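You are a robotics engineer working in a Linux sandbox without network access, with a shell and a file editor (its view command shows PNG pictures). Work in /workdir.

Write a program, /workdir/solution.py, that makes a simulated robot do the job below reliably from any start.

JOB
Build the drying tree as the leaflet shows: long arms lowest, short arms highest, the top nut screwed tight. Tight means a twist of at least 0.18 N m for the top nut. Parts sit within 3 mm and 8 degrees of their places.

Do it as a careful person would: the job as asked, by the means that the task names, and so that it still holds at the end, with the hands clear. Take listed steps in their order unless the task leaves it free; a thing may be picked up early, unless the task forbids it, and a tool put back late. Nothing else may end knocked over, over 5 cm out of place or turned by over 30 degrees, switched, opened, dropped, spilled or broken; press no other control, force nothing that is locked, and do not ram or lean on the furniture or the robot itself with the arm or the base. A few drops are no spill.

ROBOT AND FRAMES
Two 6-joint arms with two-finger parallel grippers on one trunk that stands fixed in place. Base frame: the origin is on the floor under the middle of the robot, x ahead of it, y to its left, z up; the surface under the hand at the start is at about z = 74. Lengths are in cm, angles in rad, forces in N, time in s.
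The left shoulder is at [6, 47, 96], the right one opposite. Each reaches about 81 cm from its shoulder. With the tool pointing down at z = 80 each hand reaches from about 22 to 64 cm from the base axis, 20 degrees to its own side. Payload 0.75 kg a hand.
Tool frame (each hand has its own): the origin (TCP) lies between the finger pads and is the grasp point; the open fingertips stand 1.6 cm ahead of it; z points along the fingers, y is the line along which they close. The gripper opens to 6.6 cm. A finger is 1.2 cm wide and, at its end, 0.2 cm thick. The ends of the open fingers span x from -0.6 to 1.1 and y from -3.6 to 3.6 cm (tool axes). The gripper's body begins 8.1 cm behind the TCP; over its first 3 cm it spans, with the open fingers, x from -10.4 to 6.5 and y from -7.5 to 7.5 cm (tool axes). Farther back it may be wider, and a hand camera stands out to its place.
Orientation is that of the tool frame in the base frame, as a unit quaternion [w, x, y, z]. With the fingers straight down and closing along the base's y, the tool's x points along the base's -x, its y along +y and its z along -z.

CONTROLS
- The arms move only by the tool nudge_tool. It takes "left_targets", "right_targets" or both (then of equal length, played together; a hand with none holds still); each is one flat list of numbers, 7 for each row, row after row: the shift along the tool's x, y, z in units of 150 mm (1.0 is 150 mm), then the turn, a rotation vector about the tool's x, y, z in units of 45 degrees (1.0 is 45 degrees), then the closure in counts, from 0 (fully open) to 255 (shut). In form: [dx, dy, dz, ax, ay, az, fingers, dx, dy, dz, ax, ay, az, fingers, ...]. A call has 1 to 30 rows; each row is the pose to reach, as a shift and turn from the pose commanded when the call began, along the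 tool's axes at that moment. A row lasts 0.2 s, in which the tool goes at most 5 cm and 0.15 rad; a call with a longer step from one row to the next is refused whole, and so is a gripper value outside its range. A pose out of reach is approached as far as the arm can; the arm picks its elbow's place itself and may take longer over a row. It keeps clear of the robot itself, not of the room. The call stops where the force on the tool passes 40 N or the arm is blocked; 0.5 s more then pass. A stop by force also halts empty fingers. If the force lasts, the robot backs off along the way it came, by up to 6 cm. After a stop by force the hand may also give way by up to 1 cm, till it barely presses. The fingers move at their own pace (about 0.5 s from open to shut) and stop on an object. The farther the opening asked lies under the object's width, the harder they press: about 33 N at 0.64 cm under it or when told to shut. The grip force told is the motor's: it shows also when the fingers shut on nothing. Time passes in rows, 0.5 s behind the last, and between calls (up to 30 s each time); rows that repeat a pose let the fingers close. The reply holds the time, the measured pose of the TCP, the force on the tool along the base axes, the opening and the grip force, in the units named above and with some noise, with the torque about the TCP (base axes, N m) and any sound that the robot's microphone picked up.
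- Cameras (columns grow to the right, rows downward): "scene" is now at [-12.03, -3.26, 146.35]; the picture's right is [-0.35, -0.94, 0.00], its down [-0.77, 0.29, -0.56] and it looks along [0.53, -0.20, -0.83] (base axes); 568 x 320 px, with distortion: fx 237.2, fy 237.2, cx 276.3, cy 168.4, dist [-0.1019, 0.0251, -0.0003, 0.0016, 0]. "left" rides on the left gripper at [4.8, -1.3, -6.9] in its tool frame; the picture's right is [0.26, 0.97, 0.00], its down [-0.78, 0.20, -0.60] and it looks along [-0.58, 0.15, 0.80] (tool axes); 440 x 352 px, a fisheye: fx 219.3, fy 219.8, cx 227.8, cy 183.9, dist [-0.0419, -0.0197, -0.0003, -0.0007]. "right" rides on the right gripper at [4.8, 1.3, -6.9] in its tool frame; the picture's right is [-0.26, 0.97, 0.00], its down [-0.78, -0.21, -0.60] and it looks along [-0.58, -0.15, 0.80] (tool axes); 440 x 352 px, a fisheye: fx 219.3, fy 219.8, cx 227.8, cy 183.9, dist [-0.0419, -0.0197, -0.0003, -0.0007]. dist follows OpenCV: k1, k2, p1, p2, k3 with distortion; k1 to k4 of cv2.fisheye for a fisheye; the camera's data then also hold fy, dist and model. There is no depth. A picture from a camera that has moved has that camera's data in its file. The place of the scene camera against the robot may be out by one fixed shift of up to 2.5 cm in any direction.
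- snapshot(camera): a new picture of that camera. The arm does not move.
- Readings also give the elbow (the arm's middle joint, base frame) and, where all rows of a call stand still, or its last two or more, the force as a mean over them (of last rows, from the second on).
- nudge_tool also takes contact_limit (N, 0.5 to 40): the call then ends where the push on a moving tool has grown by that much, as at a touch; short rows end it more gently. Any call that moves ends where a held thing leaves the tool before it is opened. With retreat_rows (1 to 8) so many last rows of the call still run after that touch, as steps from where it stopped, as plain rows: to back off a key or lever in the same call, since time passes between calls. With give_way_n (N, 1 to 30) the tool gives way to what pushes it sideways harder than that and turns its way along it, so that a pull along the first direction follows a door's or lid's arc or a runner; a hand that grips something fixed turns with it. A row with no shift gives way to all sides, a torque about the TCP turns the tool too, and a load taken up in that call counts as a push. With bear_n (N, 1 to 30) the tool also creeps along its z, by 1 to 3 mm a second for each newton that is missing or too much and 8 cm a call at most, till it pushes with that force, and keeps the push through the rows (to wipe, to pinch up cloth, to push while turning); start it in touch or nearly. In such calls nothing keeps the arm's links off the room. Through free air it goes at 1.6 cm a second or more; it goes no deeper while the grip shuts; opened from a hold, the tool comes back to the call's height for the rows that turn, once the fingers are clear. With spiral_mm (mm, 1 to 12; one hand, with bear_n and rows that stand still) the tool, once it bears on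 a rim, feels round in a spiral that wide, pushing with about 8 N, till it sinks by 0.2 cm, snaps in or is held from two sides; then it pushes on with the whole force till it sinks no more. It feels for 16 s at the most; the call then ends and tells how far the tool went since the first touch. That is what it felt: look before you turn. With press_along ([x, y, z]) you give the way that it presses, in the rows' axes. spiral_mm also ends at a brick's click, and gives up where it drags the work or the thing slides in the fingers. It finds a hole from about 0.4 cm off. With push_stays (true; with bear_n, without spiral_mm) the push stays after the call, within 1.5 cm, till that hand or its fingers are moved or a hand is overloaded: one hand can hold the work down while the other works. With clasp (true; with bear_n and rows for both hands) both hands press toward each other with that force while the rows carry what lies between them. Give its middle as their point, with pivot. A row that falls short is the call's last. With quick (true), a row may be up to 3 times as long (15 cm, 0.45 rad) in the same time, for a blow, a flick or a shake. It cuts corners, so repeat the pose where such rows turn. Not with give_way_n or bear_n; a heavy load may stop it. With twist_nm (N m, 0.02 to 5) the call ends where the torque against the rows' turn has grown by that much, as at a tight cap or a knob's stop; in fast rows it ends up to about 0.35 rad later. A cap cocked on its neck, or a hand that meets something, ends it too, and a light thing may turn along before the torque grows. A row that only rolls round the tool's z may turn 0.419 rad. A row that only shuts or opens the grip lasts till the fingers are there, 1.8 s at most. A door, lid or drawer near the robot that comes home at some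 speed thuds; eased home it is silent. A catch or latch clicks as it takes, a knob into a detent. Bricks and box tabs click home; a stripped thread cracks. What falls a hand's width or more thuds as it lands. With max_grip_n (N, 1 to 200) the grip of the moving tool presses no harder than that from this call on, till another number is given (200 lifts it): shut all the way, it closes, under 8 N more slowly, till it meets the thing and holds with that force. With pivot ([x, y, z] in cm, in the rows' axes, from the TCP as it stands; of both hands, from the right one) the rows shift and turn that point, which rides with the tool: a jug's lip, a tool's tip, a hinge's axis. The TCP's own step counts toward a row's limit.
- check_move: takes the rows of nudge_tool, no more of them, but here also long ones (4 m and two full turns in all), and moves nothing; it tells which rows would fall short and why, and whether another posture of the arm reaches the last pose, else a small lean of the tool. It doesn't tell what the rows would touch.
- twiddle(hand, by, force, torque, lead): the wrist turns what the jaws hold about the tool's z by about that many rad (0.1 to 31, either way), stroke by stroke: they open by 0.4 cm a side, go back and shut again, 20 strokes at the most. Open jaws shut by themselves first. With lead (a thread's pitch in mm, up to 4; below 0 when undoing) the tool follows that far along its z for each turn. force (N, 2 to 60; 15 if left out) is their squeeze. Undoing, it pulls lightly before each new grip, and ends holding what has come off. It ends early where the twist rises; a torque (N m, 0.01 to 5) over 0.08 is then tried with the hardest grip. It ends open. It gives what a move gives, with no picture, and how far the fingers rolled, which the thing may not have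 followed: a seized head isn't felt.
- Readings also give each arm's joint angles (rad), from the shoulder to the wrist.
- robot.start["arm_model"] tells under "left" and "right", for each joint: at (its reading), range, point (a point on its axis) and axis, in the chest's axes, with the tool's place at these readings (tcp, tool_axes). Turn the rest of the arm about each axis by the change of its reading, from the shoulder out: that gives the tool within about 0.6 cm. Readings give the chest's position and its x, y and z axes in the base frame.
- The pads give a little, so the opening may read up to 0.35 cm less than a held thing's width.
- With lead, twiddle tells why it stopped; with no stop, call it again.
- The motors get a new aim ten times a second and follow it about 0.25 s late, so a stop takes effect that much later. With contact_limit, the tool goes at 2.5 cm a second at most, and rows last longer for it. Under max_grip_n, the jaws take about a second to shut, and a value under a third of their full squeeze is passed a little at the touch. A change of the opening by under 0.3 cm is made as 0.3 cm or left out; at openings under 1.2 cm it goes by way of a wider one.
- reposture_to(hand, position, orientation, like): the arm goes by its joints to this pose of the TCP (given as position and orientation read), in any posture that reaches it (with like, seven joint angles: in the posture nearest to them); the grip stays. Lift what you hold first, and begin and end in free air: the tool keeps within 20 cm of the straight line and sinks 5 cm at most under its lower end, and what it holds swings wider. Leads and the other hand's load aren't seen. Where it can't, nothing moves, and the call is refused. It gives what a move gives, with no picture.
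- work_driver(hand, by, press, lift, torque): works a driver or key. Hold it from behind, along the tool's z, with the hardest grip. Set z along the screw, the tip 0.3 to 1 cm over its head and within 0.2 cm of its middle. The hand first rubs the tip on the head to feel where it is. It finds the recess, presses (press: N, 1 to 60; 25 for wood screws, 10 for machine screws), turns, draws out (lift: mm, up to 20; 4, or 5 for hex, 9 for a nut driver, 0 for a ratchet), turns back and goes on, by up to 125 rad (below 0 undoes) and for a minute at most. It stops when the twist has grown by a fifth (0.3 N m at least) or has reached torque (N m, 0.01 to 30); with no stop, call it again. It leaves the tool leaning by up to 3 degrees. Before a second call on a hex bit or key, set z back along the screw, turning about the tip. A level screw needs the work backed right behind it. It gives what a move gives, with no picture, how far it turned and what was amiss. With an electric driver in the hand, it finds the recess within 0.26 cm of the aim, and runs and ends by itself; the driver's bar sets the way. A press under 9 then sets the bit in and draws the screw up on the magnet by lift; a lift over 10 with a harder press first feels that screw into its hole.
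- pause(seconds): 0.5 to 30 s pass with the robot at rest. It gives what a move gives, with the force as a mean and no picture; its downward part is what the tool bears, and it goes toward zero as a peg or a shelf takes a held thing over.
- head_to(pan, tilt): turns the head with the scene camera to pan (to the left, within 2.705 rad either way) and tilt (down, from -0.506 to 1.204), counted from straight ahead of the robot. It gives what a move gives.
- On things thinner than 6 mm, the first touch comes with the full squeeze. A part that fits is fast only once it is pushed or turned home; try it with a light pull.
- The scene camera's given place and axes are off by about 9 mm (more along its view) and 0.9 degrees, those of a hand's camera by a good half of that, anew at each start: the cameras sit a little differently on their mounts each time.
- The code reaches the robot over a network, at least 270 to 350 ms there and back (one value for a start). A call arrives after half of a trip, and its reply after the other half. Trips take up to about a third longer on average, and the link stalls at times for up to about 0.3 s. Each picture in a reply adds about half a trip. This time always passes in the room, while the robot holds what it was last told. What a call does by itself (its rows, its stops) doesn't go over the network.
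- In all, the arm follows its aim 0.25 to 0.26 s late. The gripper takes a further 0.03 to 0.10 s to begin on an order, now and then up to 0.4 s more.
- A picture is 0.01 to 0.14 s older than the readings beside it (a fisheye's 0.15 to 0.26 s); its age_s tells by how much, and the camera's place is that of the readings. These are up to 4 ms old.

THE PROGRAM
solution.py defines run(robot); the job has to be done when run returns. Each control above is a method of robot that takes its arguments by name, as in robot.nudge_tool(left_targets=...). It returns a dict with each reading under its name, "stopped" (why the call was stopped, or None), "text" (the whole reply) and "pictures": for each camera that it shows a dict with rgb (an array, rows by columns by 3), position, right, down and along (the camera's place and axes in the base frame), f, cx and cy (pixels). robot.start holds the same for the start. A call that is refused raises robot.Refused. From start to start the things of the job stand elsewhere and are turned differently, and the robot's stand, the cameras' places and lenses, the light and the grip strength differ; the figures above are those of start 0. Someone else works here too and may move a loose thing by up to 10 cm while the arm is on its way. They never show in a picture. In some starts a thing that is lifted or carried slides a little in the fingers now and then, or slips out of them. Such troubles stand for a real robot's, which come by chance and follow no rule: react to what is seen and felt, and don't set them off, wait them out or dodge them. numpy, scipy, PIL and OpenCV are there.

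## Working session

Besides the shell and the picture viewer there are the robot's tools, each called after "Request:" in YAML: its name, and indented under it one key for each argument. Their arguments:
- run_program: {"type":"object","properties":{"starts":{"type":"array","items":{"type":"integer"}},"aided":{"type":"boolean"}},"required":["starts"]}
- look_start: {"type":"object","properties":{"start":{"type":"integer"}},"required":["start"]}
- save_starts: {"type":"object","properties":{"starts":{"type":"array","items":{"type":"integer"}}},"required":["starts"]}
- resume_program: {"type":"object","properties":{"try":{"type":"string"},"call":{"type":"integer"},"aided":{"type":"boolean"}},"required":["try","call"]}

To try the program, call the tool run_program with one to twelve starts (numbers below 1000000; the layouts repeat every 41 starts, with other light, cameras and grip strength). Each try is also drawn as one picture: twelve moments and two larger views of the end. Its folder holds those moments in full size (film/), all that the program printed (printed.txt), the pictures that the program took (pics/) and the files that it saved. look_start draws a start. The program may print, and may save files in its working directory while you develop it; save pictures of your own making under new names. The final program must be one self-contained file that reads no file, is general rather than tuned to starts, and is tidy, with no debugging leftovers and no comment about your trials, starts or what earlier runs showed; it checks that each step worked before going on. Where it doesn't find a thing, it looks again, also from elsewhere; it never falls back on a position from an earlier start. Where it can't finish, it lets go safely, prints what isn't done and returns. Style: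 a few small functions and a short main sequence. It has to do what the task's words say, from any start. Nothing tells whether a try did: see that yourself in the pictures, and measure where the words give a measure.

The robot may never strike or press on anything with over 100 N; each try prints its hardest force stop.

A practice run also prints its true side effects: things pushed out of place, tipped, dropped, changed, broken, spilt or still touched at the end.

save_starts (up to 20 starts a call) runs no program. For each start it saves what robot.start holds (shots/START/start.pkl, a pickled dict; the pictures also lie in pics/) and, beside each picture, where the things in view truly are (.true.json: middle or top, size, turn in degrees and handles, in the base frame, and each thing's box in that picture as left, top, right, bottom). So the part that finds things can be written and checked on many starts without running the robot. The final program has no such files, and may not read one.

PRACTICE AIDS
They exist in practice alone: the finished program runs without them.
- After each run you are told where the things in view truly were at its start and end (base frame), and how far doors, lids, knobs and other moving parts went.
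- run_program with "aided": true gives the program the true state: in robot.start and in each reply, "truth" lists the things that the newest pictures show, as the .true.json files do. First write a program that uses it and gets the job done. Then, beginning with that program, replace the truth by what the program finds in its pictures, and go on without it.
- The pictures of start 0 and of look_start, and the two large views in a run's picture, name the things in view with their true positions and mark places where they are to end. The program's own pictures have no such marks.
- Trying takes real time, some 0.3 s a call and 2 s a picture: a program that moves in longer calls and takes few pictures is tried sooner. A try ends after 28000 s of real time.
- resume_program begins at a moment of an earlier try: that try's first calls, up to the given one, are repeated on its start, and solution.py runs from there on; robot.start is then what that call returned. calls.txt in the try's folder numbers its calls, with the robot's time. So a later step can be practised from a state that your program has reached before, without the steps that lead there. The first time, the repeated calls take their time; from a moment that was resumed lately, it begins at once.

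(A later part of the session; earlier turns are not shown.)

```bash
cd /workdir && cat src/p3_vision.py
```

```text
# ------------------------------------------------------------------ pictures

FINGER_OUTLINE = np.array([[2.2, 3.5, -5.4], [1.517, 1.638, -1.65], [0.91, 0, 1.745],
                           [-0.091, -0.048, 1.582], [-2.033, 0.502, -3.65], [-3.2, 0.85, -7]])


def camera_pose(picture):
    u, _, v = np.linalg.svd(np.c_[picture["right"], picture["down"], picture["along"]])
    return pose(picture["position"], u @ v)


def pick_out(image, pixels):
    pixels = np.asarray(pixels, np.float32)
    flat = np.r_[pixels.reshape(-1, 2), np.zeros((-pixels[..., 0].size % 1024 + 1024, 2), np.float32)].reshape(-1, 1024, 2)
    values = cv2.remap(image, flat, None, cv2.INTER_LINEAR).reshape(-1, *image.shape[2:])
    return values[:pixels[..., 0].size].reshape(pixels.shape[:-1] + image.shape[2:])


def ramp(value, start, end):
    return np.clip((value - start) / (end - start), 0, 1)


class View:
    """One picture of a hand's fisheye camera, with the pose that it was taken from."""

    def __init__(self, picture, hand, balls=()):
        self.hand, self.width, self.balls = hand, hand.width, balls
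        self.read = joints_for(hand.side, camera_pose(picture) @ inverse(hand.stated_mount))
        self.rgb = cv2.GaussianBlur(picture["rgb"].astype(np.float32), (0, 0), 0.6)
        self.focus, self.centre = np.array([picture["f"], picture["fy"]]), np.array([picture["cx"], picture["cy"]])
        self.bend = np.array(picture["dist"], float)
        self.place()

    def place(self):
        self.T = tool_at(self.hand.side, self.read + self.hand.offset) @ self.hand.mount

    @property
    def eye(self):
        return self.T[:3, 3]

    def project(self, points, T=None):
        x, y, z = np.moveaxis(carry(inverse(self.T if T is None else T), points), -1, 0)
        off = np.hypot(x, y) + 1e-9
        angle = np.minimum(np.arctan2(off, z), 1.5)
        scale = angle * np.polyval(np.r_[self.bend[::-1], 1], angle * angle) / off
        return np.stack([x * scale, y * scale], -1) * self.focus + self.centre

    def onto(self, pixels, height):
        """Where the rays through some pixels meet a level plane."""
        flat = cv2.fisheye.undistortPoints(((pixels - self.centre) / self.focus)[None], np.eye(3), self.bend)[0]
        rays = layer(1, flat) @ self.T[:3, :3].T
        return self.eye + rays * ((height - self.eye[2]) / np.minimum(rays[:, 2], -1e-3))[:, None]

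    def fingers(self, steps=12):
        """The outlines of the two fingers in the tool's frame."""
        outline = np.vstack([np.linspace(a, b, steps) for a, b in zip(FINGER_OUTLINE, FINGER_OUTLINE[1:])])
        return [(outline + [0, self.width / 2, 0]) * [1, sign, 1] for sign in (1, -1)]

    @cached_property
    def clear(self):
        """1 where the picture shows the room, 0 where it shows the robot or nothing."""
        rows, columns = np.indices(self.rgb.shape[:2])
        clear = np.uint8(np.hypot(columns - self.centre[0], rows - self.centre[1]) < 0.97 * self.focus[0])
        for outline, sign in zip(self.fingers(), (1, -1)):
            outline = np.r_[outline, np.linspace([-3.2, 6 * sign, -8], [2.2, 9 * sign, -6], 8)]
            cv2.fillPoly(clear, [np.int32(self.project(outline, self.hand.mount).round())], 0)
        for *middle, radius in self.balls:
            size = self.focus[0] * (radius + 0.25) / max(length(middle - self.eye), radius)
            cv2.circle(clear, np.int32(self.project(middle)), int(size), 0, -1)
        return cv2.erode(clear, np.ones((5, 5)), borderValue=0).astype(np.float32)

    def without(self, parts):
        """The same picture with some parts masked out."""
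        view = copy(self)
        view.clear = self.clear.copy()
        for part in parts:
            piece = part.shape.solid * 100 + (part.shape.points[:, 0] // 3 if "arm" in part.kind else 0)
            for k in np.unique(piece):
                outline = cv2.convexHull(np.int32(self.project(carry(part.T, part.shape.points[piece == k])).round()))
                cv2.drawContours(view.clear, [outline], 0, 0, -1)
                cv2.drawContours(view.clear, [outline], 0, 0, 5)
        return view

    def riding(self):
        """The same picture, placed in the tool's frame."""
        view = self.without([])
        view.T = self.hand.mount
        return view

    @cached_property
    def colours(self):
        """How well each pixel fits each colour, judged against the colour of the table."""
        red, green, blue = np.moveaxis(np.log((self.rgb + 8) / (self.hand.white + 8)), -1, 0)
        warm, leafy, light = red - blue, green - (red + blue) / 2, (red + green + blue) / 3
        maps = {"green": ramp(leafy - 0.12 * warm.clip(0), 0.08, 0.18),
                "wood": ramp(warm, 0.24, 0.42) * ramp(light, -1.0, -0.7) * ramp(leafy, -0.02, 0.02),
                "rack": ramp(warm, 0.16, 0.3) * ramp(light, -0.5, -0.8) * ramp(leafy, 0.03, -0.01)}
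        grey = 1 - np.maximum.reduce(list(maps.values()))
        maps.update(dark=grey * ramp(light, -0.3, -0.5), pale=grey * ramp(light, -0.9, -0.6), black=grey * ramp(light, -1.0, -1.2))
        maps["metal"] = np.maximum(maps["pale"], 0.8 * (1 - maps["wood"]) * (1 - maps["black"]))  # it mirrors what is near
        return {name: np.float32(share) for name, share in maps.items()}


# ------------------------------------------------------------------ fitting parts to pictures

def outline_of(part, view, others=()):
    """The edge samples that the camera sees: place, outward normal, direction, and whether it is a silhouette."""
    shape, eye = part.shape, carry(inverse(part.T), view.eye)
    sight = eye - shape.points
    front, next_front = (sight * shape.face).sum(1) > 0, (sight * shape.next_face).sum(1) > 0
    seen = np.flatnonzero(np.where(shape.rounded, front != next_front, front | next_front))
    normal = unit(np.cross(sight[seen], shape.along[seen]))
    normal *= np.sign((normal * (shape.face + shape.next_face)[seen]).sum(1))[:, None]
    points, turn = carry(part.T, shape.points[seen]), part.T[:3, :3].T
    hidden = Bulk([part]).hides(points, view.eye, -0.02)
    hidden[np.arange(len(seen)), shape.solid[seen]] = False
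    keep = ~hidden.any(1) & (pick_out(view.clear, view.project(points)) > 0.99)
    keep[keep] = ~Bulk([other for other in others if other is not part]).hides(points[keep], view.eye, 0.05).any(1)
    return points[keep], normal[keep] @ turn, shape.along[seen][keep] @ turn, (front != next_front)[seen][keep]


def edges_near(part, view, others, reach):
    """Looks for the part's edges within so many pixels: samples, normals, misses (cm), pixels per cm, trust."""
    points, normal, along, silhouette = outline_of(part, view, others)
    pixels = view.project(points)
    outward = (view.project(points + 0.01 * normal) - pixels) / 0.01
    steps = np.arange(-reach - 2, reach + 2.1, 0.5)
    line = pixels[:, None] + steps[:, None] * unit(outward)[:, None]
    aside = unit(view.project(points + 0.01 * along) - pixels)[:, None]
    profile = sum(pick_out(view.rgb, line + k * aside) for k in (-1, 0, 1)) / 3
    slope = length(profile[:, 2:] - profile[:, :-2])
    before, peak, after = slope[:, 2:-4], slope[:, 3:-3], slope[:, 4:-2]
    own = pick_out(view.colours["pale" if part.kind == "foot" else part.shape.colour], line)
    if part.kind == "foot":
        own = np.where((carry(inverse(part.T), points)[:, 2] > 1.1)[:, None], own, pick_out(view.colours["dark"], line))
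    inside, outside = own[:, 1:-7], own[:, 7:-1] * silhouette[:, None]
    score = (np.sqrt(peak) * (peak >= before) * (peak >= after) * np.exp(-0.7 * (steps[4:-4] / reach) ** 2)
             * (0.1 + inside) * (1 - 0.5 * outside))
    best = np.arange(len(points)), score.argmax(1)
    found = steps[4:-4][best[1]] + 0.25 * (before - after)[best] / np.minimum((before - 2 * peak + after)[best], -1e-6)
    trust = ramp(peak[best], 3, 14) * inside[best] * (score[best] > 0)
    return points, normal, found / length(outward), length(outward), trust


def leeway(shift, turn, axes=np.eye(3)):
    """How far a pose may be off along and about some axes, as a covariance in the base frame."""
    spread = np.kron(np.eye(2), axes) * np.r_[np.broadcast_to(shift, 3), np.broadcast_to(turn, 3)]
    return spread @ spread.T


def tied(parts, about, together):
    """The leeway of some parts that move about a point nearly as one."""
    levers = np.vstack([np.eye(6) - np.kron([[0, 1], [0, 0]], np.cross(np.eye(3), part.middle - about)) for part in parts])
    return levers @ together @ levers.T + block_diag(*[leeway(0.03, 0.015)] * len(parts))


def nudged(T, about, step):
    return pose(about + step[:3], step[3:]) @ pose(-about) @ T


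def fit(parts, views, part_leeway, view_leeway, others=(), reaches=(6, 4, 2.5, 1.5, 1.5)):
    """Moves parts and views within their leeway till the edges agree; gives how the views were moved."""
    prior = np.linalg.inv(block_diag(*part_leeway, *(view_leeway or [leeway(1e-4, 1e-5)] * len(views))))
    moved = np.zeros(len(prior))
    for reach in reaches:
        terms = []
        for (i, part), (j, view) in itertools.product(enumerate(parts), enumerate(views, len(parts))):
            points, normal, miss, scale, trust = edges_near(part, view, others, reach)
            rows = np.c_[normal, np.cross(points - part.middle, normal), -normal, -np.cross(points - view.eye, normal)]
            terms.append((np.r_[6 * i:6 * i + 6, 6 * j:6 * j + 6], rows * scale[:, None], miss * scale, trust))
        step = np.zeros(len(prior))
        for softness in (reach, reach / 2, reach / 3, reach / 4):
            matrix, pull = prior.copy(), -prior @ moved
            for index, rows, miss, trust in terms:
                weighted = rows.T * (trust / (1 + ((miss - rows @ step[index]) / softness) ** 2))
                matrix[np.ix_(index, index)] += weighted @ rows
                pull[index] += weighted @ miss
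            step = np.linalg.solve(matrix, pull)
        moved += step
        for thing, about, its_step in zip([*parts, *views], [p.middle for p in parts] + [v.eye for v in views],
                                          step.reshape(-1, 6)):
            thing.T = nudged(thing.T, about, its_step)
    return moved[6 * len(parts):]


def support(part, views, others=()):
    """How many of the part's edge samples the pictures bear out, and how many they should show."""
    sightings = [edges_near(part, view, others, 1.5) for view in views]
    return (sum((trust * ramp(abs(miss * scale), 1.4, 0.7)).sum() for _, _, miss, scale, trust in sightings),
            sum(len(sighting[0]) for sighting in sightings))


def refit(part, views, its_leeway, others=(), guesses=()):
    """Fits one part to the pictures, from other guesses too if they hardly bear it out; tells whether they then do."""
    def tried(T):
        trial = Part(part.kind, T)
        fit([trial], views, [its_leeway], [], others, (9, 6, 4, 2.5, 1.5, 1.5))
        good, seen = support(trial, views, others)
        return good - 0.35 * seen, good / max(seen, 40), trial.T

    others = [other for other in others if other is not part]
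    merit, part.share, T = tried(part.T)
    if part.share < 0.65:
        _, part.share, T = max([(merit + 5 * len(views), part.share, T), *map(tried, guesses)], key=lambda result: result[0])
    if part.share > 0.42:
        part.T = T
    return part.share > 0.42
```

```bash
cd /workdir && cat src/p4_hand.py src/p5_calibrate.py
```

```text
# ------------------------------------------------------------------ moving a hand

OPEN = 6.6
FRICTION = np.array([5.5, 8, 8, 3, 2, 6]) * 1e-3  # how far each joint's aim leads it before it slides
STIFFNESS = np.array([43, 265, 227, 10.4, 37.1, 10.4])  # N m per rad


def beads(xs, ys, zs, radius):
    return [(x, y, z, radius) for x in xs for y in ys for z in zs]


FINGER = np.array(beads((0.2, 0.62), [0.22], [1.35], 0.32) + beads((0.0, 0.85), [0.4], [0.6], 0.45)
                  + beads((-0.3, 1.1), [0.65], [-0.4], 0.6) + beads((-0.6, 0.45, 1.5), [1.05], [-1.6], 0.8)
                  + beads((-0.9, 0.5, 1.9), [1.5], [-3.1], 1.1) + beads((-1.6, 0.35, 2.3), [1.7], (-5, -7), 1.45))
BODY = np.array(beads((-5, -7.5, -10), (-1.2, 1.2), (-11, -13), 2.3) + beads((-0.7, 1.7), np.linspace(-6.2, 6.2, 7), [-9.3], 2.0)
                + beads([-1], (-1, 1), (-12.5, -16), 3.8) + [(4.7, 1.3, -8.5, 2.5), (3.5, 0, -11.5, 2.5)])


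def gripper_balls(width):
    """The right gripper in its tool's frame, as balls (x, y, z, radius)."""
    finger = FINGER + [0, width / 2, 0, 0]
    return np.r_[finger, finger * [1, -1, 1, 1], BODY]


class Hand:
    """One arm with its gripper and camera. Joint angles are true ones: the readings plus an offset."""

    def __init__(self, robot, side):
        self.robot, self.side = robot, side
        self.offset, self.lead = np.zeros(6), np.zeros(6)
        self.closure, self.held, self.hold, self.grip = 0, None, None, None
        self.note(robot.start)
        self.stated_mount = inverse(tool_at(side, self.read)) @ camera_pose(robot.start["pictures"][side])
        self.mount, self.white = self.stated_mount, None
        self.blank = View(robot.start["pictures"][side], self)  # shows what the open fingers hide

    def note(self, reply):
        w, *v = unit(np.array(reply[self.side + "_orientation"], float))
        turn = unit(np.array(v)) * 2 * np.arctan2(length(v), w)
        self.read = joints_for(self.side, pose(reply[self.side + "_position"], turn))
        self.width = reply[self.side + "_grip_width"]
        self.force = np.array(reply.get(self.side + "_mean force", reply[self.side + "_force"]))
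        self.reply = reply
        if self.held:
            self.held.T = self.tool @ self.hold

    @property
    def q(self):
        return self.read + self.offset

    @property
    def tool(self):
        return tool_at(self.side, self.q)

    def balls(self, q=None, width=None):
        """The arm as balls: its gripper, then seven from the wrist on and five from the elbow on."""
        elbow, wrist, tool = links(self.side, self.q if q is None else q)
        gripper = gripper_balls(width or self.width) @ MIRROR[self.side]
        limbs = np.r_[np.linspace(wrist[:3, 3], elbow[:3, 3], 7, endpoint=False),
                      np.linspace(elbow[:3, 3], (MIRROR[self.side] @ SHOULDER)[:3, 3], 5)]
        return np.r_[np.c_[carry(tool, gripper[:, :3]), gripper[:, 3]], np.c_[limbs, np.full(12, 4.5)]]

    def play(self, aims, pressing=False, **options):
        """Sends joint aims, one a row. Unless it presses, a joint that has slid is taken to be led by its friction."""
        back, before = inverse(tool_at(self.side, self.read + self.lead)), self.q
        units = np.repeat([15, np.pi / 4], 3)
        rows = [np.r_[screw(back @ tool_at(self.side, aim - self.offset)) / units, self.closure] for aim in aims]
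        reply = self.robot.nudge_tool(**{self.side + "_targets": np.ravel(rows).tolist()}, **options)
        self.note(reply)
        self.lead = np.zeros(6) if reply["stopped"] else aims[-1] - self.q
        if not (pressing or reply["stopped"]):
            moved = self.q - before
            self.lead = np.where(abs(moved) > 0.008, FRICTION * np.sign(moved), self.lead.clip(-FRICTION, FRICTION))
        if self.held and abs(self.width - self.grip.width) > 0.45:
            part, self.held = self.held, None
            raise Lost(part, f"has slipped from the {self.side} hand")
        return not reply["stopped"]

    def follow(self, path, speed=3.5):
        """Runs along a list of postures at so many cm a row, starting and ending gently."""
        path = np.array([self.q + self.lead, *path])
        fine = np.vstack([np.linspace(a, b, 20, endpoint=False) for a, b in zip(path, path[1:])] + [path[-1:]])
        tools = [tool_at(self.side, q) for q in fine]
        steps = np.array([gap(A, B) for A, B in zip(tools, tools[1:])])
        rows = np.r_[0, np.cumsum(np.maximum.reduce([length(steps[:, :3]) / speed, length(steps[:, 3:]) / 0.12,
                                                      abs(np.diff(fine, axis=0)).max(1) / 0.14]) + 1e-9)]
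        calls = int(rows[-1] // 20) + 1
        share = rows[-1] / calls
        ease = np.minimum(np.minimum(*np.array([[1], [-1]]) * np.arange(int(share) + 3) + [[1], [int(share) + 3]]), 3)
        for call in range(calls):
            at = share * (call + np.cumsum(ease) / ease.sum()) if share > 1 else [share / 2, share]
            aims = np.array([np.interp(at, rows, joint) for joint in fine.T]).T
            moved = aims[-1] - aims[max(len(aims) - 4, 0)]
            push = FRICTION * np.tanh(moved / 0.004)
            if not self.play([*(aims + push), aims[-1] + push]):
                raise Trouble(f"the {self.side} hand was stopped: {self.reply['stopped']}")

    def shift(self, path, push=0.0, **options):
        """A small move along some postures, with the joints' friction taken up first so that they start together."""
        change = path[-1] - self.q
        lead = np.where(abs(change) > 5e-4, FRICTION * np.sign(change), self.lead.clip(-FRICTION, FRICTION) / 2)
        return self.play([q + lead + push for q in (*path, path[-1])], **options)

    def glide(self, goal, held=np.eye(4), speed=0.5, **options):
        """Takes a pose that rides with the tool straight to the goal, at so many cm a row."""
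        start = self.tool @ held
        way = gap(start, goal)
        rows = int(np.clip(max(length(way[:3]) / speed, length(way[3:]) / 0.05), 2, 28))
        poses = [nudged(start, start[:3, 3], way * (k + 1) / rows) for k in range(rows)]
        path = [joints_for(self.side, T @ inverse(held)) for T in poses]
        if min(map(joint_room, path)) < -0.06:
            raise Trouble(f"the {self.side} hand cannot reach so far")
        return self.shift(path, **options)

    def correction(self, goal, held):
        """The change of the shoulder's and the wrist's joints that gives a riding pose the goal's place and heading."""
        change, joints, axes = np.zeros(6), [1, 3, 4, 5], [0, 1, 2, 5]
        for _ in range(2):
            miss = gap(tool_at(self.side, self.q + change) @ held, goal)
            change[joints] += np.linalg.solve(jacobian(self.side, self.q + change, held)[np.ix_(axes, joints)], miss[axes])
        return change

    def dip(self, goal, held, depth, lead=0.013, wiggle=0.0):
        """Sets the wrist for a riding pose to pass through the goal, and takes it to some depth by the shoulder alone.

        The other joints are left to their friction, which would bend the way if they moved.
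        """
        change = self.correction(goal, held)
        turn = self.correction(goal @ spin(2, wiggle), held) - change
        drop = change[1] + depth / -jacobian(self.side, self.q, held)[2, 1]
        wrist, shoulder = self.q + change * [0, 0, 0, 1, 1, 1], np.eye(6)[1]
        shares = [(0, 0), (0.4, 0), (0.7, 0), (1, 0)] + ([(1, 1), (1, -1), (1, 0)] if wiggle else []) + [(1, 0)]
        self.play([wrist + shoulder * (drop * part + lead * np.sign(drop)) + turn * way for part, way in shares], pressing=True)

    def effort(self, force, held):
        """How far the joints' aims must lead them for a riding point to push with a force."""
        return jacobian(self.side, self.q, held)[:3].T @ force / 100 / STIFFNESS

    def relax(self):
        self.play([self.q] * 2, pressing=True)

    def jaws(self, width, **options):
        self.closure = float(np.clip(255 * (1 - width / OPEN), 0, 255))
        self.play([self.q + self.lead] * 5, pressing=True, **options)


# ------------------------------------------------------------------ calibrating the hands

OFFSET_SPREAD = np.radians([1.5, 1.5, 1.5, 3, 3, 3])
VIEW_LEEWAY = leeway(0.15, 0.005)  # what the joints' offsets leave unexplained


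def table_colour(views):
    spots = layer(TABLE, np.mgrid[26:62, -55:55].reshape(2, -1).T)
    seen = np.vstack([pick_out(v.rgb, v.project(spots))[pick_out(v.clear, v.project(spots)) > 0.99] for v in views])
    return np.median(seen[seen.mean(1) > 0.5 * np.percentile(seen.mean(1), 80)], axis=0)


def true_mount(views):
    """Where the camera sits on its gripper, from the dark outlines that the fingers leave in every picture."""
    view = views[0]
    shade = np.percentile([v.rgb.mean(2) for v in views], 70, axis=0)
    patches, _ = ndimage.label(ndimage.binary_opening(shade > 0.55 * view.hand.white.mean(), iterations=2))
    room = ndimage.binary_fill_holes(patches == np.bincount(patches[patches > 0]).argmax())
    depth = np.where(room, ndimage.distance_transform_edt(room) - 0.5, 0.5 - ndimage.distance_transform_edt(~room))
    tips = np.vstack([outline[14:46] for outline in view.fingers()])

    def misses(x):
        pixels = view.project(tips, view.hand.stated_mount @ unscrew(x))
        return np.r_[ndimage.map_coordinates(depth, pixels.T[::-1], order=1, mode="nearest"), x[3:] * 120]

    x = least_squares(misses, np.zeros(6), loss="soft_l1", f_scale=3).x
    return view.hand.stated_mount @ unscrew(least_squares(misses, x, loss="soft_l1", f_scale=0.5).x)


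def landmarks(view):
    """The round parts that a picture shows whole: kind, and middle in the camera's frame."""
    for kind, size in (("foot", 16), ("dish", 14.2), ("hub", 6)):
        mask = cv2.morphologyEx(np.uint8((view.colours[SHAPES[kind].colour] > 0.5) * view.clear), cv2.MORPH_OPEN, np.ones((3, 3)))
        for outline in cv2.findContours(mask, cv2.RETR_EXTERNAL, cv2.CHAIN_APPROX_NONE)[0]:
            whole = pick_out(cv2.erode(view.clear, np.ones((3, 3))), outline[:, 0]).mean() > 0.9
            flat = np.float32(view.onto(outline[:, 0].astype(float), TABLE + 1)[:, :2])
            middle, sides, _ = cv2.minAreaRect(flat)
            if (whole and len(outline) > 40 and 0.8 * size < min(sides) < 1.25 * size and max(sides) < 1.7 * size
                    and cv2.contourArea(flat) > 0.65 * np.prod(sides) and length(np.r_[middle] - view.eye[:2]) < 42):
                yield kind, carry(inverse(view.T), [*middle, TABLE + 1])


def rough_offsets(hands, views):
    """Finds the joints' offsets with which all pictures put the landmarks in the same places."""
    sightings = [(view, *landmark) for view in views for landmark in landmarks(view)]

    def places(x):
        for hand, offset in zip(hands, x.reshape(2, 6) * OFFSET_SPREAD):
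            hand.offset = offset
        for view in views:
            view.place()
        rays = np.array([view.T[:3, :3] @ point for view, _, point in sightings])
        return np.array([view.eye + ray * (TABLE + 1 - view.eye[2]) / ray[2] for (view, *_), ray in zip(sightings, rays)])

    if len(sightings) < 8:
        raise Trouble("too few parts are in view to calibrate the cameras")
    kinds, x = np.array([kind for _, kind, _ in sightings]), np.zeros(12)
    for gate in (5, 3, 1.5):
        near = cdist(places(x), places(x)) < np.where(kinds == "hub", gate, 3 * gate)
        first, second = np.nonzero(np.triu(near & (kinds == kinds[:, None]), 1))
        x = least_squares(lambda x: np.r_[(lambda p: p[first] - p[second])(places(x)).ravel(), 0.3 * x], x,
                          loss="cauchy", f_scale=gate / 4).x
    places(x)


def calibrate(hands, parts, views, doubt):
    """Fits all parts and views at once, the views tied together by their hand's offsets, and corrects those."""
    effect = np.zeros((len(views), 6, 2, 6))
    for k, view in enumerate(views):
        view.place()
        effect[k, :, hands.index(view.hand)] = jacobian(view.hand.side, view.read + view.hand.offset, view.hand.mount)
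    effect, spread = effect.reshape(-1, 12), np.diag(np.tile(OFFSET_SPREAD * doubt, 2) ** 2)
    together = effect @ spread @ effect.T + block_diag(*[VIEW_LEEWAY] * len(views))
    moved = fit(parts, views, [resting_leeway(part) for part in parts], [together], parts)
    for hand, change in zip(hands, (spread @ effect.T @ np.linalg.solve(together, moved)).reshape(2, 6)):
        hand.offset = hand.offset + change


def resting_leeway(part):
    """Whatever lies on the table itself is level and at a known height."""
    corners = carry(part.T, part.shape.points)
    if abs(corners[:, 2].min() - TABLE) < 0.15 and abs(part.T[2, :3]).max() > 0.9995:
        return leeway((1, 1, 0.01), (0.002, 0.002, 0.2))
    return leeway(0.5, 0.1)
```

```bash
cd /workdir && cat src/p6_find.py src/p7_scene.py
```

```text
# ------------------------------------------------------------------ finding the parts on the table

CELL, CORNER = 0.4, np.array([16.0, -78.0])
SPOTS = np.moveaxis(np.indices((190, 391)), 0, -1) * CELL + CORNER


def votes(views, known, heights, test):
    """For each spot at each height, the share of the pictures in which it passes a test."""
    yes, asked = np.zeros((2, len(heights), *SPOTS.shape[:2]))
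    for view in views:
        mask, near = view.without(known).clear * (1 - view.colours["black"]), length(SPOTS - view.eye[:2]) < 42
        for k, height in enumerate(heights):
            spots = layer(TABLE + height, SPOTS[near])
            pixels = view.project(spots)
            weight = pick_out(mask, pixels) * np.minimum(1, (30 / length(spots - view.eye)) ** 2)
            seen, passed = weight > 0, np.zeros(len(spots))
            passed[seen] = test(view, spots[seen], pixels[seen])
            yes[k][near] += weight * passed
            asked[k][near] += weight
    return yes / (asked + 0.4)


def coloured(colour):
    return lambda view, spots, pixels: pick_out(view.colours[colour], pixels)


def flanked(view, spots, pixels):
    """The test for a post's axis: it is pale, with an upright edge on either side."""
    side = view.project(spots + 1.3 * unit(np.cross(UP, spots - view.eye))) - pixels
    step = [length(pick_out(view.rgb, pixels + way + 1.7 * unit(way)) - pick_out(view.rgb, pixels + way - 1.7 * unit(way)))
            for way in (side, -side)]
    return np.sqrt(ramp(step[0], 4, 22) * ramp(step[1], 4, 22)) * pick_out(view.colours["pale"], pixels)


def peaks(share, size, least):
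    smooth = ndimage.gaussian_filter(share, size / CELL)
    top = (smooth == ndimage.maximum_filter(smooth, int(3 / CELL))) & (smooth > least)
    return SPOTS[top][np.argsort(-smooth[top])]


def bars(share, heights):
    """The straight runs, longest first, in a volume of votes: their two ends."""
    level, *cell = np.nonzero(share > 0.62)
    points, chance = np.c_[SPOTS[tuple(cell)], TABLE + heights[level]], np.random.default_rng(0)

    def run(start, way):
        along = (points - start) @ way
        near = np.flatnonzero(length(points - start - along[:, None] * way) < 0.6)
        near = near[np.argsort(along[near])]
        return max(np.split(near, np.flatnonzero(np.diff(along[near]) > 1.0) + 1), key=len)

    while len(points) > 30:
        pairs = points[chance.integers(len(points), size=(1500, 2))]
        pairs = pairs[abs(length(pairs[:, 1] - pairs[:, 0]) - 10) < 6][:150]
        best = max((run(a, unit(b - a)) for a, b in pairs), key=len, default=[])
        if len(best) < 30:
            return
        for _ in range(2):
            middle = points[best].mean(0)
            way = np.linalg.svd(points[best] - middle, full_matrices=False)[2][0]
            best = run(middle, way)
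        along = (points - middle) @ way
        first, last = along[best].min(), along[best].max()
        yield middle + first * way, middle + last * way
        points = points[length(points - middle - along.clip(first, last)[:, None] * way) > 1.1]


def arms_along(first, last, kinds):
    """All ways in which an arm might lie along a run."""
    for kind, (start, end) in itertools.product(kinds, ((first, last), (last, first))):
        spare = 2 * SHAPES[kind].middle[0] + 1.2 - length(end - start)
        way = unit(end - start)
        side = unit(np.cross(UP, way))
        for slide in ([spare / 2] if abs(spare) < 1.3 else [0, spare] if -2.5 < spare < 6 else []):
            for roll in np.arange(4) * np.pi / 2:
                T = pose(start - slide * way, np.c_[way, side, np.cross(way, side)]) @ spin(0, roll) @ pose((0.6, 0, -0.6))
                if carry(T, SHAPES[kind].skin)[:, 2].min() > TABLE - 0.9:
                    yield Part(kind, T)


def best_views(place, views, count):
    seen = [view for view in views if pick_out(view.clear, view.project(place + UP * [[0], [1], [-1]])).any()]
    return sorted(seen, key=lambda view: length(view.eye - place))[:count]


def likeliest(guesses, views, known):
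    """Fits each guess; gives the one that the pictures bear out best, if they do."""
    def merit(guess, reaches):
        fit([guess], views, [resting_leeway(guess)], [], known, reaches)
        good, seen = support(guess, views, known)
        guess.share = good / max(seen, 150)
        return good - 0.45 * seen

    if guesses:
        views = best_views(guesses[0].middle, views, 7)
        guesses = sorted(guesses, key=lambda guess: -merit(guess, (6, 3)))[:3]
        best = max(guesses, key=lambda guess: merit(guess, (3, 2, 1.5)))
        core = carry(best.T, best.shape.middle + 0.4 * (best.shape.skin - best.shape.middle))
        if best.share > 0.45 and Bulk(known).distance(core).min() > -0.2:
            return best


def find_round(kinds, views, known, wanted):
    """Adds the parts of these kinds, all of one colour, that stand upright on the table."""
    colour, size = SHAPES[kinds[0]].colour, SHAPES[kinds[0]].high[0, 0]
    if "post" in kinds[0]:
        seeds = peaks(votes(views, known, (1.5, 4, 6.5), flanked).mean(0), 0.2, 0.3)[:10]
    else:
        seeds = peaks(votes(views, known, [SHAPES[kinds[0]].high[0, -1] / 2], coloured(colour))[0], 0.55 * size, 0.35)[:8]
    found = []
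    for seed in seeds:
        guesses = [Part(kind, pose((*seed, TABLE), (0, 0, yaw))) for kind in kinds
                   for yaw in np.arange(max(SHAPES[kind].turns, 1)) * np.pi / 8]
        found += filter(None, [likeliest(guesses, views, known + found)])
    for part in sorted(found, key=lambda part: -part.share):
        if wanted(part.kind):
            known.append(part)


def find_arms(views, known, wanted):
    heights = np.arange(0.3, 5.4, 0.5)
    for first, last in bars(votes(views, known, heights, coloured("wood")), heights):
        kinds = [kind for kind in SHAPES if "arm" in kind and wanted(kind)]
        known += filter(None, [likeliest(list(arms_along(first, last, kinds)), views, known)])


def find_parts(views, known, groups):
    """Adds to the known parts those of the missing ones that the pictures show."""
    def wanted(kind):
        return NEEDED[kind] > sum(part.kind == kind for part in known)

    for group in groups:
        kinds = [kind for kind in SHAPES if group in kind and wanted(kind)]
        if kinds and group == "arm":
            find_arms(views, known, wanted)
        elif kinds:
            find_round(kinds, views, known, wanted)


# ------------------------------------------------------------------ keeping clear of things

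PLATE_EDGE, PLATE_TOP = 19.0, 83.5  # the plate that carries the arms
NOTHING = np.zeros((0, 4))
BASES = np.array(beads([6], (-47, 47), (86, 93), 10.5))


class Scene:
    """The hands and all that is known of the table: the parts, and other things as (top, distance map)."""

    def __init__(self, robot):
        self.robot = robot
        self.hands = [Hand(robot, "left"), Hand(robot, "right")]
        self.parts, self.tree = [], []
        self.things = [(TABLE + 13, np.zeros(SPOTS.shape[:2])), (TABLE + 30, (66 - SPOTS[..., 0]).clip(0))]
        self.chance = np.random.default_rng(0)

    def other(self, hand):
        return self.hands[hand is self.hands[0]]

    def look(self, hand):
        """A picture from a hand's camera; what the hand holds is masked out, but shows in the picture's `inside`."""
        view = View(self.robot.snapshot(camera=hand.side)["pictures"][hand.side], hand, self.other(hand).balls())
        if hand.held:
            view, inside = view.without([hand.held]), view.riding()
            view.inside = inside
        return view


class Space:
    """Where one arm may go while the other stands still, or is as given; at first as the hand is now."""

    def __init__(self, scene, hand, ignore=(), other=None):
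        self.scene, self.hand = scene, hand
        self.bulk = Bulk([part for part in scene.parts if part is not hand.held and part not in ignore])
        self.other = scene.other(hand).balls() if other is None else other
        self.width, self.load = hand.width, carry(hand.hold, hand.held.shape.skin) if hand.held else NOTHING[:, :3]

    def fitted(self, width, load=NOTHING[:, :3]):
        """The same space for a hand with its jaws at some width and some points between them."""
        space = copy(self)
        space.width, space.load = min(width, OPEN), load
        return space

    def gaps(self, balls):
        points, cell = balls[:, :3], np.clip(((balls[:, :2] - CORNER) / CELL).round().astype(int), 0, np.array(SPOTS.shape[:2]) - 1)
        gaps = [points[:, 2] - TABLE, self.bulk.distance(points), np.maximum(points[:, 0] - PLATE_EDGE, points[:, 2] - PLATE_TOP)]
        gaps += [np.hypot(distance[tuple(cell.T)], (points[:, 2] - top).clip(0)) for top, distance in self.scene.things]
        if len(self.other):
            gaps.append((cdist(points, self.other[:, :3]) - self.other[:, 3]).min(1))
        return np.minimum.reduce(gaps) - balls[:, 3]

    def clearance(self, q):
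        """How near the arm, or its load, comes to anything; far below zero if the posture is out of reach."""
        if joint_room(q) < 0:
            return -9.0
        balls = self.hand.balls(q, self.width)
        load = layer(0.1, carry(tool_at(self.hand.side, q), self.load))
        outer, own = np.r_[balls[:-14], load], np.r_[balls[-9:], BASES]
        itself = (cdist(outer[:, :3], own[:, :3]) - own[:, 3] - outer[:, 3:]).min()
        return min(self.gaps(np.r_[balls[:-3], load]).min(), itself)

    def passable(self, start, end, margin):
        """Whether the straight way between two postures keeps the margin."""
        far, done = abs(end - start) @ [70, 70, 50, 28, 38, 20] + 1e-9, 0.0
        while done < far:
            spare = self.clearance(start + (end - start) * done / far) - margin
            if spare < 0:
                return False
            done += max(1.5 * spare, 0.8)
        return True

    def route(self, goal, margin=2.0):
        """Postures that lead to the goal: straight if that is free, else by two trees of random steps."""
        start, chance = self.hand.q.clip(JOINT_LOW, JOINT_HIGH), self.scene.chance
        ends = [self.way_out(q, margin) for q in (start, goal)]
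        margin = min(margin, *(self.clearance(end[-1]) - 0.05 for end in ends))
        trees = [[end] for end in ends]
        for turn in range(1500):
            near, other = trees[turn % 2], trees[1 - turn % 2]
            paths = [near[-1], min(other, key=lambda path: length(path[-1] - near[-1][-1]))]
            if (turn < 2 or grown) and self.passable(paths[0][-1], paths[1][-1], margin):
                return self.shortened(paths[turn % 2] + paths[1 - turn % 2][::-1], margin)
            aim = joints_for(self.hand.side, looking((chance.uniform(15, 55), chance.uniform(-10, 70) * -MIRROR[self.hand.side][1, 1],
                                                      chance.uniform(90, 125)), chance.uniform(-3, 3), *chance.normal(0, 0.6, 2)))
            path = min(near, key=lambda path: length(path[-1] - aim))
            step = path[-1] + (aim - path[-1]) * min(1, 0.7 / length(aim - path[-1]))
            grown = self.passable(path[-1], step, margin) and self.clearance(step) > margin
            if grown:
                near.append(path + [step])
        raise NoWay(f"no free way for the {self.hand.side} hand")

    def way_out(self, q, margin):
        """From a posture that is near something, a short straight move to one that is not."""
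        tight, T = self.clearance(q), tool_at(self.hand.side, q)
        if tight < margin:
            for far, way in itertools.product((2, 4, 7), (UP, -T[:3, 2], unit(UP - T[:3, 2]), *np.eye(3)[:2], *-np.eye(3)[:2])):
                end = joints_for(self.hand.side, pose(far * way) @ T)
                if self.clearance(end) > margin and self.passable(q, end, min(tight, 1) - 0.15):
                    return [q, end]
        return [q]

    def shortened(self, path, margin):
        for skip in range(len(path) - 1, 1, -1):
            for k in range(len(path) - skip):
                if self.clearance(path[k + skip]) > margin and self.passable(path[k], path[k + skip], margin):
                    return self.shortened(path[:k + 1] + path[k + skip:], margin)
        return path[1:]


def travel(scene, hand, goal, margin=2.0):
    for posture in Space(scene, hand).route(goal, margin):
        hand.follow([posture])


def park(scene, hand):
    """Takes a hand out to its own side."""
    mirror = MIRROR[hand.side]
    for height in (100, 108):
        q = joints_for(hand.side, mirror @ looking((32, -60, height), -0.4) @ mirror)
        if abs(q - hand.q).max() < 0.1:
            return
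        if Space(scene, hand).clearance(q) > 2:
            return travel(scene, hand, q)


# ------------------------------------------------------------------ choosing where to look from

GAZE = spin(1, 0.3)  # turns the tool so that the picture's free middle points along z


def insight(view, T, spots, bulk):
    """What a picture from the camera pose T tells of each spot: a 3 x 3 information matrix."""
    sight = spots - T[:3, 3]
    seen = pick_out(view.clear, view.project(spots, T)) * ~bulk.hides(spots, T[:3, 3], 0).any(1)
    way = unit(sight)
    return (seen * np.minimum(1, (22 / length(sight)) ** 2))[:, None, None] * (np.eye(3) - way[:, None] * way[..., None])


def facing(scene, hand, spots, distances, rises=(0.7, 1.5)):
    """Random tool poses from which the camera looks at one of the spots."""
    chance = scene.chance
    for _ in range(6000):
        gaze = looking(spots[chance.integers(len(spots))], chance.uniform(-np.pi, np.pi), np.pi / 2 - chance.uniform(*rises))
        yield gaze @ pose((0, 0, -chance.uniform(*distances))) @ spin(2, chance.normal(0, 0.5)) @ GAZE @ pose(-hand.mount[:3, 3])


def viewpoints(scene, hand, spots, count, poses, known, margin, apart):
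    """Those postures for some tool poses from which the camera adds most to what known pictures tell of the spots."""
    space, choices = Space(scene, hand), []
    blank = known[0] if hand.held and known else hand.blank
    for T in poses:
        q = joints_for(hand.side, T)
        if joint_room(q) > 0.05 and space.clearance(q) > margin:
            eye = T @ hand.mount
            sight = insight(blank, eye, spots, space.bulk)
            way = unit(spots - eye[:3, 3])
            along = np.einsum("sk,bk->sb", way, space.other[:, :3] - eye[:3, 3]).clip(0, length(spots - eye[:3, 3])[:, None])
            blocked = (length(eye[:3, 3] + along[..., None] * way[:, None] - space.other[:, :3]) < space.other[:, 3] + 0.5).any(1)
            choices.append((q, sight * ~blocked[:, None, None], eye[:3, 3]))
            if len(choices) >= 120 + 30 * count:
                break
    told, chosen = sum((insight(view, view.T, spots, space.bulk) for view in known), 0.15 * np.eye(3)), []
    while choices and len(chosen) < count:
        q, sight, eye = max(choices, key=lambda choice: np.log(np.linalg.det(told + choice[1])).mean())
        told, chosen = told + sight, chosen + [q]
        choices = [choice for choice in choices if length(choice[2] - eye) > apart]
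    return chosen


def look_over(scene, hand, spots, count, poses=None, known=(), margin=3.0, apart=10.0):
    """Pictures of some spots from several sides."""
    poses = poses or facing(scene, hand, spots, (24, 32))
    postures, views = viewpoints(scene, hand, spots, count, poses, known, margin, apart), []
    while postures:
        with suppress(NoWay):
            travel(scene, hand, postures.pop(np.argmin([abs(q - hand.q).max() for q in postures])), 0.7 * margin)
            views.append(scene.look(hand))
    return views


def survey(scene):
    """Pictures of the whole table; each hand takes its own side and the middle."""
    spots, views = layer(TABLE + 1.5, np.mgrid[22:76:4, -66:22:4].reshape(2, -1).T), []
    for hand in scene.hands:
        hand.jaws(OPEN)
        park(scene, hand)
    for hand in scene.hands:
        views += look_over(scene, hand, carry(MIRROR[hand.side], spots), 13)
        park(scene, hand)
    return views
```

```bash
cd /workdir && cat src/p8a_grips.py src/p8b_handling.py
```

```text
# ------------------------------------------------------------------ ways to hold a part

PAD = np.array([0.4, 0, 1.0])  # the middle between the pads, in the tool's frame
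SPARE = 1.6  # how much wider than a part the jaws open to take it
Grip = namedtuple("Grip", "hold width fits")  # the part's pose in the tool's frame; whether it can be fitted so

# For each round part: height of the pads, width there, directions, and whether it is fitted by this seat.
SEATS = {"foot": [(3.95, 1.2, 4, True)], "dish": [(1.3, 3.6, 16, True)], "hub": [(1.15, 5.9, 8, True)],
         "post": [(8.9, 1.2, 4, True), (2.0, 2.6, 16, False), (5.5, 2.6, 16, False)],
         "top post": [(8.7, 1.2, 4, True), (2.0, 2.6, 16, False), (5.5, 2.6, 16, False)],
         "nut": [(2.55, 3.2, 16, False), (0.9, 2.3, 16, False)]}


def seats(kind):
    """Where the pads may lie: a frame along whose y they close, the width, the tool's tilts, and if it is for fitting."""
    slight, every = np.arange(-4, 5) * 0.2, np.arange(-15, 17) * np.pi / 16
    if "arm" in kind:
        long = SHAPES[kind].high[0, 0]
        yield pose((0.5, 0, 0.85)), 1.2, slight, True
        for along, roll, flip in itertools.product((3, 5.5, long - 6.5, long - 3.2), range(4), (0, np.pi)):
            yield pose((along, 0, 0.6)) @ spin(0, roll * np.pi / 2) @ pose((0, 0, 0.25), (0, 0, flip)), 1.2, slight, False
    for height, width, count, fits in SEATS.get(kind, ()):
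        for frame in (pose((0, 0, height), (0, 0, 2 * np.pi * k / count)) for k in range(count)):
            yield frame, width, every, fits
            if kind == "nut" and width > 3:  # to be screwed on, its axis must be the tool's
                yield frame @ pose((-PAD[0], 0, -0.25)), width, [0], True


@cache
def grips(kind):
    found = []
    for frame, width, tilts, fits in seats(kind):
        gripper = gripper_balls(width)
        gripper = np.r_[gripper, gripper * [1, -1, 1, 1]][np.tile(gripper[:, 2] < 0, 2)]
        for tilt in tilts:
            hold = inverse(frame @ DOWN @ spin(1, tilt) @ pose(-PAD))
            if (Bulk([Part(kind, hold)]).distance(gripper[:, :3]) - gripper[:, 3]).min() > -0.15:
                found.append(Grip(hold, width, fits and abs(tilt) < 0.81))
    return found


def backed(T, far):
    """A tool pose drawn back along its fingers."""
    return T @ pose((0, 0, -far))


def strain(space, poses, margins):
    """How awkward it is to be at some tool poses in turn: leaning, near a joint's limit or near things."""
    total = 0.0
    for T, margin in zip(poses, margins):
        q = joints_for(space.hand.side, T)
        spare = space.clearance(q) - margin
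        if spare < 0:
            return np.inf
        total += max(0.25 - joint_room(q), 0) + 0.15 * max(1 - spare, 0)
    return total + 2 * (1 + poses[0][2, 2])


def pickings(scene, part, hands=None):
    """The ways to pick a part up, easiest first: (strain, hand, grip)."""
    ways = []
    for hand in hands or scene.hands:
        space = Space(scene, hand, [part], NOTHING)
        for grip in grips(part.kind):
            T = part.T @ inverse(grip.hold)
            if T[2, 2] < -0.6:
                poses = T, backed(T, 4.5), raised(T, 3)
                ways.append((strain(space.fitted(grip.width + SPARE), poses, (0.03, 0.7, 0.3)), hand, grip))
    return sorted((way for way in ways if way[0] < np.inf), key=lambda way: way[0])


def placing(space, grip, hold, goals, mouth):
    """The strain of fitting a part that is held so, and the index of the goal at which it is least."""
    tools = [goal @ inverse(hold) for goal in goals]
    return min((strain(space.fitted(grip.width + 1), (T, backed(T, 3), raised(T, mouth + 1.5)), (0.05, 0.3, 0.8)), k)
               for k, T in enumerate(tools))


def room_between(hand, hold, width, taken):
    """How far a hand's gripper is from the other's, when that takes the same part with a grip."""
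    own = gripper_balls(width + 1) @ MIRROR[hand.side]
    its = gripper_balls(min(taken.width + SPARE, OPEN)) @ MIRROR[hand.side] * [1, -1, 1, 1]
    return (cdist(carry(inverse(hold), own[:, :3]), carry(inverse(taken.hold), its[:, :3])) - own[:, 3:] - its[:, 3]).min()


def meeting(scene, giver, taken):
    """The giver's posture for an easy handover to a grip of the other hand, low and away from the table's edge."""
    taker, part, chance, ways = scene.other(giver), giver.held, scene.chance, []
    giving, taking = Space(scene, giver, other=NOTHING), Space(scene, taker, [part]).fitted(taken.width + SPARE)
    for _ in range(8000):
        place = chance.uniform((28, -30, 82), (58, 30, 112))
        T = looking(place, chance.uniform(-np.pi, np.pi), *chance.normal(0, 0.4, 2))
        G = T @ taken.hold @ inverse(giver.hold)
        q = joints_for(giver.side, G)
        if T[2, 2] < -0.7 and joint_room(q) > 0.12 and joint_room(joints_for(taker.side, T)) > 0.12 and giving.clearance(q) > 3:
            taking.other = giver.balls(q)
            total = strain(taking, (T, backed(T, 4.5)), (0.6, 1.0)) + 0.03 * place[2] - 0.03 * min(giving.clearance(q), 8)
            leaving = Space(scene, giver, [part], taker.balls(joints_for(taker.side, T), taken.width)).fitted(giver.width + SPARE)
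            if total < np.inf and leaving.clearance(joints_for(giver.side, backed(G, 4))) > 1:
                ways.append((total, q))
                if len(ways) >= 25:
                    break
    return min(ways, key=lambda way: way[0])[1] if ways else None


# ------------------------------------------------------------------ taking and passing a part

def take(scene, hand, part, grip, its_leeway):
    """Looks at a part from close by, closes the jaws on it and checks that they hold it."""
    if hand.closure:
        hand.jaws(OPEN)
    travel(scene, hand, joints_for(hand.side, backed(part.T @ inverse(grip.hold), 4.5)))
    views = []
    for far in (2.4, 1.0):
        views.append(scene.look(hand))
        guesses = [nudged(part.T, part.middle, step) for step in scene.chance.multivariate_normal(np.zeros(6), its_leeway, 12)]
        if not refit(part, views, its_leeway, scene.parts, guesses):
            raise Lost(part, "is not where it was seen")
        T = part.T @ inverse(grip.hold)
        if Space(scene, hand, [part]).fitted(grip.width + SPARE).clearance(joints_for(hand.side, T)) < -0.3:
            raise NoWay(f"the {part.kind} cannot be taken as it lies now")
        hand.closure = 255 * max(1 - (grip.width + SPARE) / OPEN, 0)
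        hand.glide(backed(T, far), speed=0.6)
    for _ in range(4):
        miss = gap(hand.tool @ pose(PAD), T @ pose(PAD))
        if abs(miss[2]) < 0.13 and length(miss[:2]) < 0.2:
            break
        change = hand.correction(T @ pose(PAD), pose(PAD))
        hand.shift([hand.q + change * k / 3 for k in (1, 2, 3)])
    hand.jaws(0)
    if abs(hand.width + 0.1 - grip.width) > 0.3:
        hand.jaws(grip.width + SPARE)
        hand.glide(backed(hand.tool, 4), speed=1)
        raise Lost(part, "was missed by the jaws")
    hand.held, hand.grip, hand.hold = part, grip, inverse(hand.tool) @ part.T


def let_go(hand, spare=1.0):
    """Opens the jaws a little and draws back."""
    hand.held = None
    hand.relax()
    hand.jaws(hand.grip.width + spare)
    hand.glide(backed(hand.tool, 3.5), speed=0.8)


def pick_up(scene, hand, part, grip):
    park(scene, scene.other(hand))
    take(scene, hand, part, grip, leeway((0.8, 0.8, 0.25), (0.02, 0.02, 0.1)))
    hand.glide(raised(hand.tool, 3.5), speed=0.8)


def check_hold(scene, hand, views):
    """Measures how the part sits in the jaws."""
    part = Part(hand.held.kind, hand.hold)
    about_pads = tied([part], PAD, leeway((0.3, 0.03, 0.3), (0.012, 0.15, 0.012)))
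    guesses = [nudged(part.T, PAD, np.array([x, 0, z, 0, turn, 0])) for x, z, turn in scene.chance.normal(0, (0.5, 0.5, 0.25), (25, 3))]
    seen = refit(part, [view.inside for view in views], about_pads, guesses=guesses)
    hand.hold, hand.held.T = part.T, hand.tool @ part.T
    return seen


def hand_over(scene, giver, wanted):
    """Passes the held part to the other hand, into the first of the wanted grips that can be met."""
    taker, part = scene.other(giver), giver.held
    check_hold(scene, giver, [scene.look(giver)])
    for grip in [grip for grip in wanted if room_between(giver, giver.hold, giver.width, grip) > 0.8][:8]:
        posture = meeting(scene, giver, grip)
        if posture is not None:
            park(scene, taker)
            travel(scene, giver, posture)
            take(scene, taker, part, grip, leeway(0.4, 0.03))
            let_go(giver, SPARE)
            park(scene, giver)
            return True
    return False


# ------------------------------------------------------------------ fitting a part onto another

SEARCH = [(0, 0)] * 3 + [tuple(radius * spin(2, 2.4 * k)[:2, 0]) for k, radius in enumerate(np.linspace(0.1, 0.26, 9))]


def places_on(base, kind):
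    """Where a part belongs on its base, in every way that it fits."""
    if "arm" in kind:
        return HOLES
    height = {"dish": 1.2, "hub": 7.5}.get(kind, 3.0 if base.kind == "foot" else 9.5)
    count = SHAPES[kind].turns or 12
    return [pose((0, 0, height), (0, 0, ("post" in kind) * np.pi / 4 + 2 * np.pi * k / count)) for k in range(count)]


def mouths_of(base, kind):
    """How high over its place a part meets each rim that it has to pass, the highest first."""
    tops = base.shape.high[::-1, -1] - places_on(base, kind)[0][2, 3]
    return [1.8] if "arm" in kind else list(tops[tops > 0.5])


def line_up(scene, hand, base, place, mouth):
    """Takes the held part over its place, and measures both it and its base in pictures from three sides."""
    seat = (base.T @ place)[:3, 3]
    hover = raised(base.T @ place @ inverse(hand.hold), mouth + 1.5)
    travel(scene, hand, joints_for(hand.side, hover))
    views = [scene.look(hand)]
    check_hold(scene, hand, views)
    views[0].clear = views[0].inside.without([Part(hand.held.kind, hand.hold)]).clear
    group = [part for part in scene.tree if "arm" not in part.kind and Bulk([part]).distance(seat[None]) < 2]
    spots = np.vstack([carry(part.T, part.shape.skin) for part in group]) + 0.15 * UP
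    spots = spots[(length(spots[:, :2] - seat[:2]) < 3.5) & (spots[:, 2] > seat[2] - 0.3)]
    asides = (pose(step) @ hover for step in scene.chance.uniform((-5, -5, -1), (5, 5, 3), (600, 3)))
    views += look_over(scene, hand, spots, 2, asides, views, margin=1.1, apart=3)
    others = [part for part in scene.parts if part is not hand.held]
    fit(group, views, [tied(group, seat, leeway((0.6, 0.6, 0.3), (0.025, 0.025, 0.05)))], [leeway(0.02, 0.002)] * len(views),
        others, (12, 9, 6, 4, 2.5, 1.5, 1.5))
    good, seen = np.sum([support(part, views, others) for part in group], axis=0)
    if good < 0.4 * max(seen, 60):
        raise Lost(base, "is not where it was seen")
    check_hold(scene, hand, views)
    travel(scene, hand, joints_for(hand.side, raised(base.T @ place @ inverse(hand.hold), mouth + 1.2)), 0.6)
    return views


def height_over(goal, hand):
    return (inverse(goal) @ hand.tool @ hand.hold)[2, 3]


def rise(hand, mouth, aim, height):
    """Lifts the held part clear of a rim."""
    for lead in 0.013 + 0.005 * np.arange(6):
        if height_over(mouth, hand) > height:
            break
        hand.dip(aim, hand.hold, -height - 0.15, lead)


def slide(hand, goal):
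    """Lowers the held part along the goal's axis, wiggling and pushing where it sticks; gives the height left."""
    stalls = 0
    while stalls < 3 and (left := height_over(goal, hand)) > (0.08 if stalls == 0 else -0.3):
        aside = (inverse(goal) @ hand.tool @ hand.hold)[:2, 3] / 2
        to = goal @ pose((*aside, max(left - 0.7, -0.2 if stalls == 0 else left - 0.3)))
        aims = [joints_for(hand.side, to @ spin(2, 0.05 * way) @ inverse(hand.hold))
                for way in ((0, 1, 1, -1, -1, 0.5, -0.5, 0, 0) if stalls else (0, 0, 0))]
        lead = FRICTION * np.tanh((aims[-1] - hand.q) / 0.003) + hand.effort(-UP * (1 + 2.5 * stalls), hand.hold)
        hand.play([(hand.q + aims[0]) / 2 + lead] + [aim + lead for aim in aims], pressing=True)
        stalls = stalls + 1 if left - height_over(goal, hand) < 0.1 else 0
    return height_over(goal, hand)


def thread(hand, mouth):
    """Pecks about with the held part till it drops over a rim; tells whether it did."""
    hand.glide(mouth @ pose((0, 0, 0.5)), hand.hold, speed=0.3)
    touch = 0.0
    for aside in SEARCH:
        aim = mouth @ pose((*aside, touch))
        rise(hand, mouth, aim, touch + 0.3)
        hand.dip(aim, hand.hold, 0.65, wiggle=0.04)
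        print("   peck", np.round(aside, 2), screw(inverse(mouth) @ hand.tool @ hand.hold) * [10, 10, 10, 57, 57, 57])
        if height_over(mouth, hand) < min(touch, 0) - 0.3:
            hand.dip(mouth @ pose(screw(inverse(mouth) @ hand.tool @ hand.hold)[:3]), hand.hold, 0.45, wiggle=0.04)
            if height_over(mouth, hand) < -0.62:
                return True
        touch = np.clip(height_over(mouth, hand), -0.3, 0.3)
    rise(hand, mouth, mouth, touch + 0.5)
    return False
```

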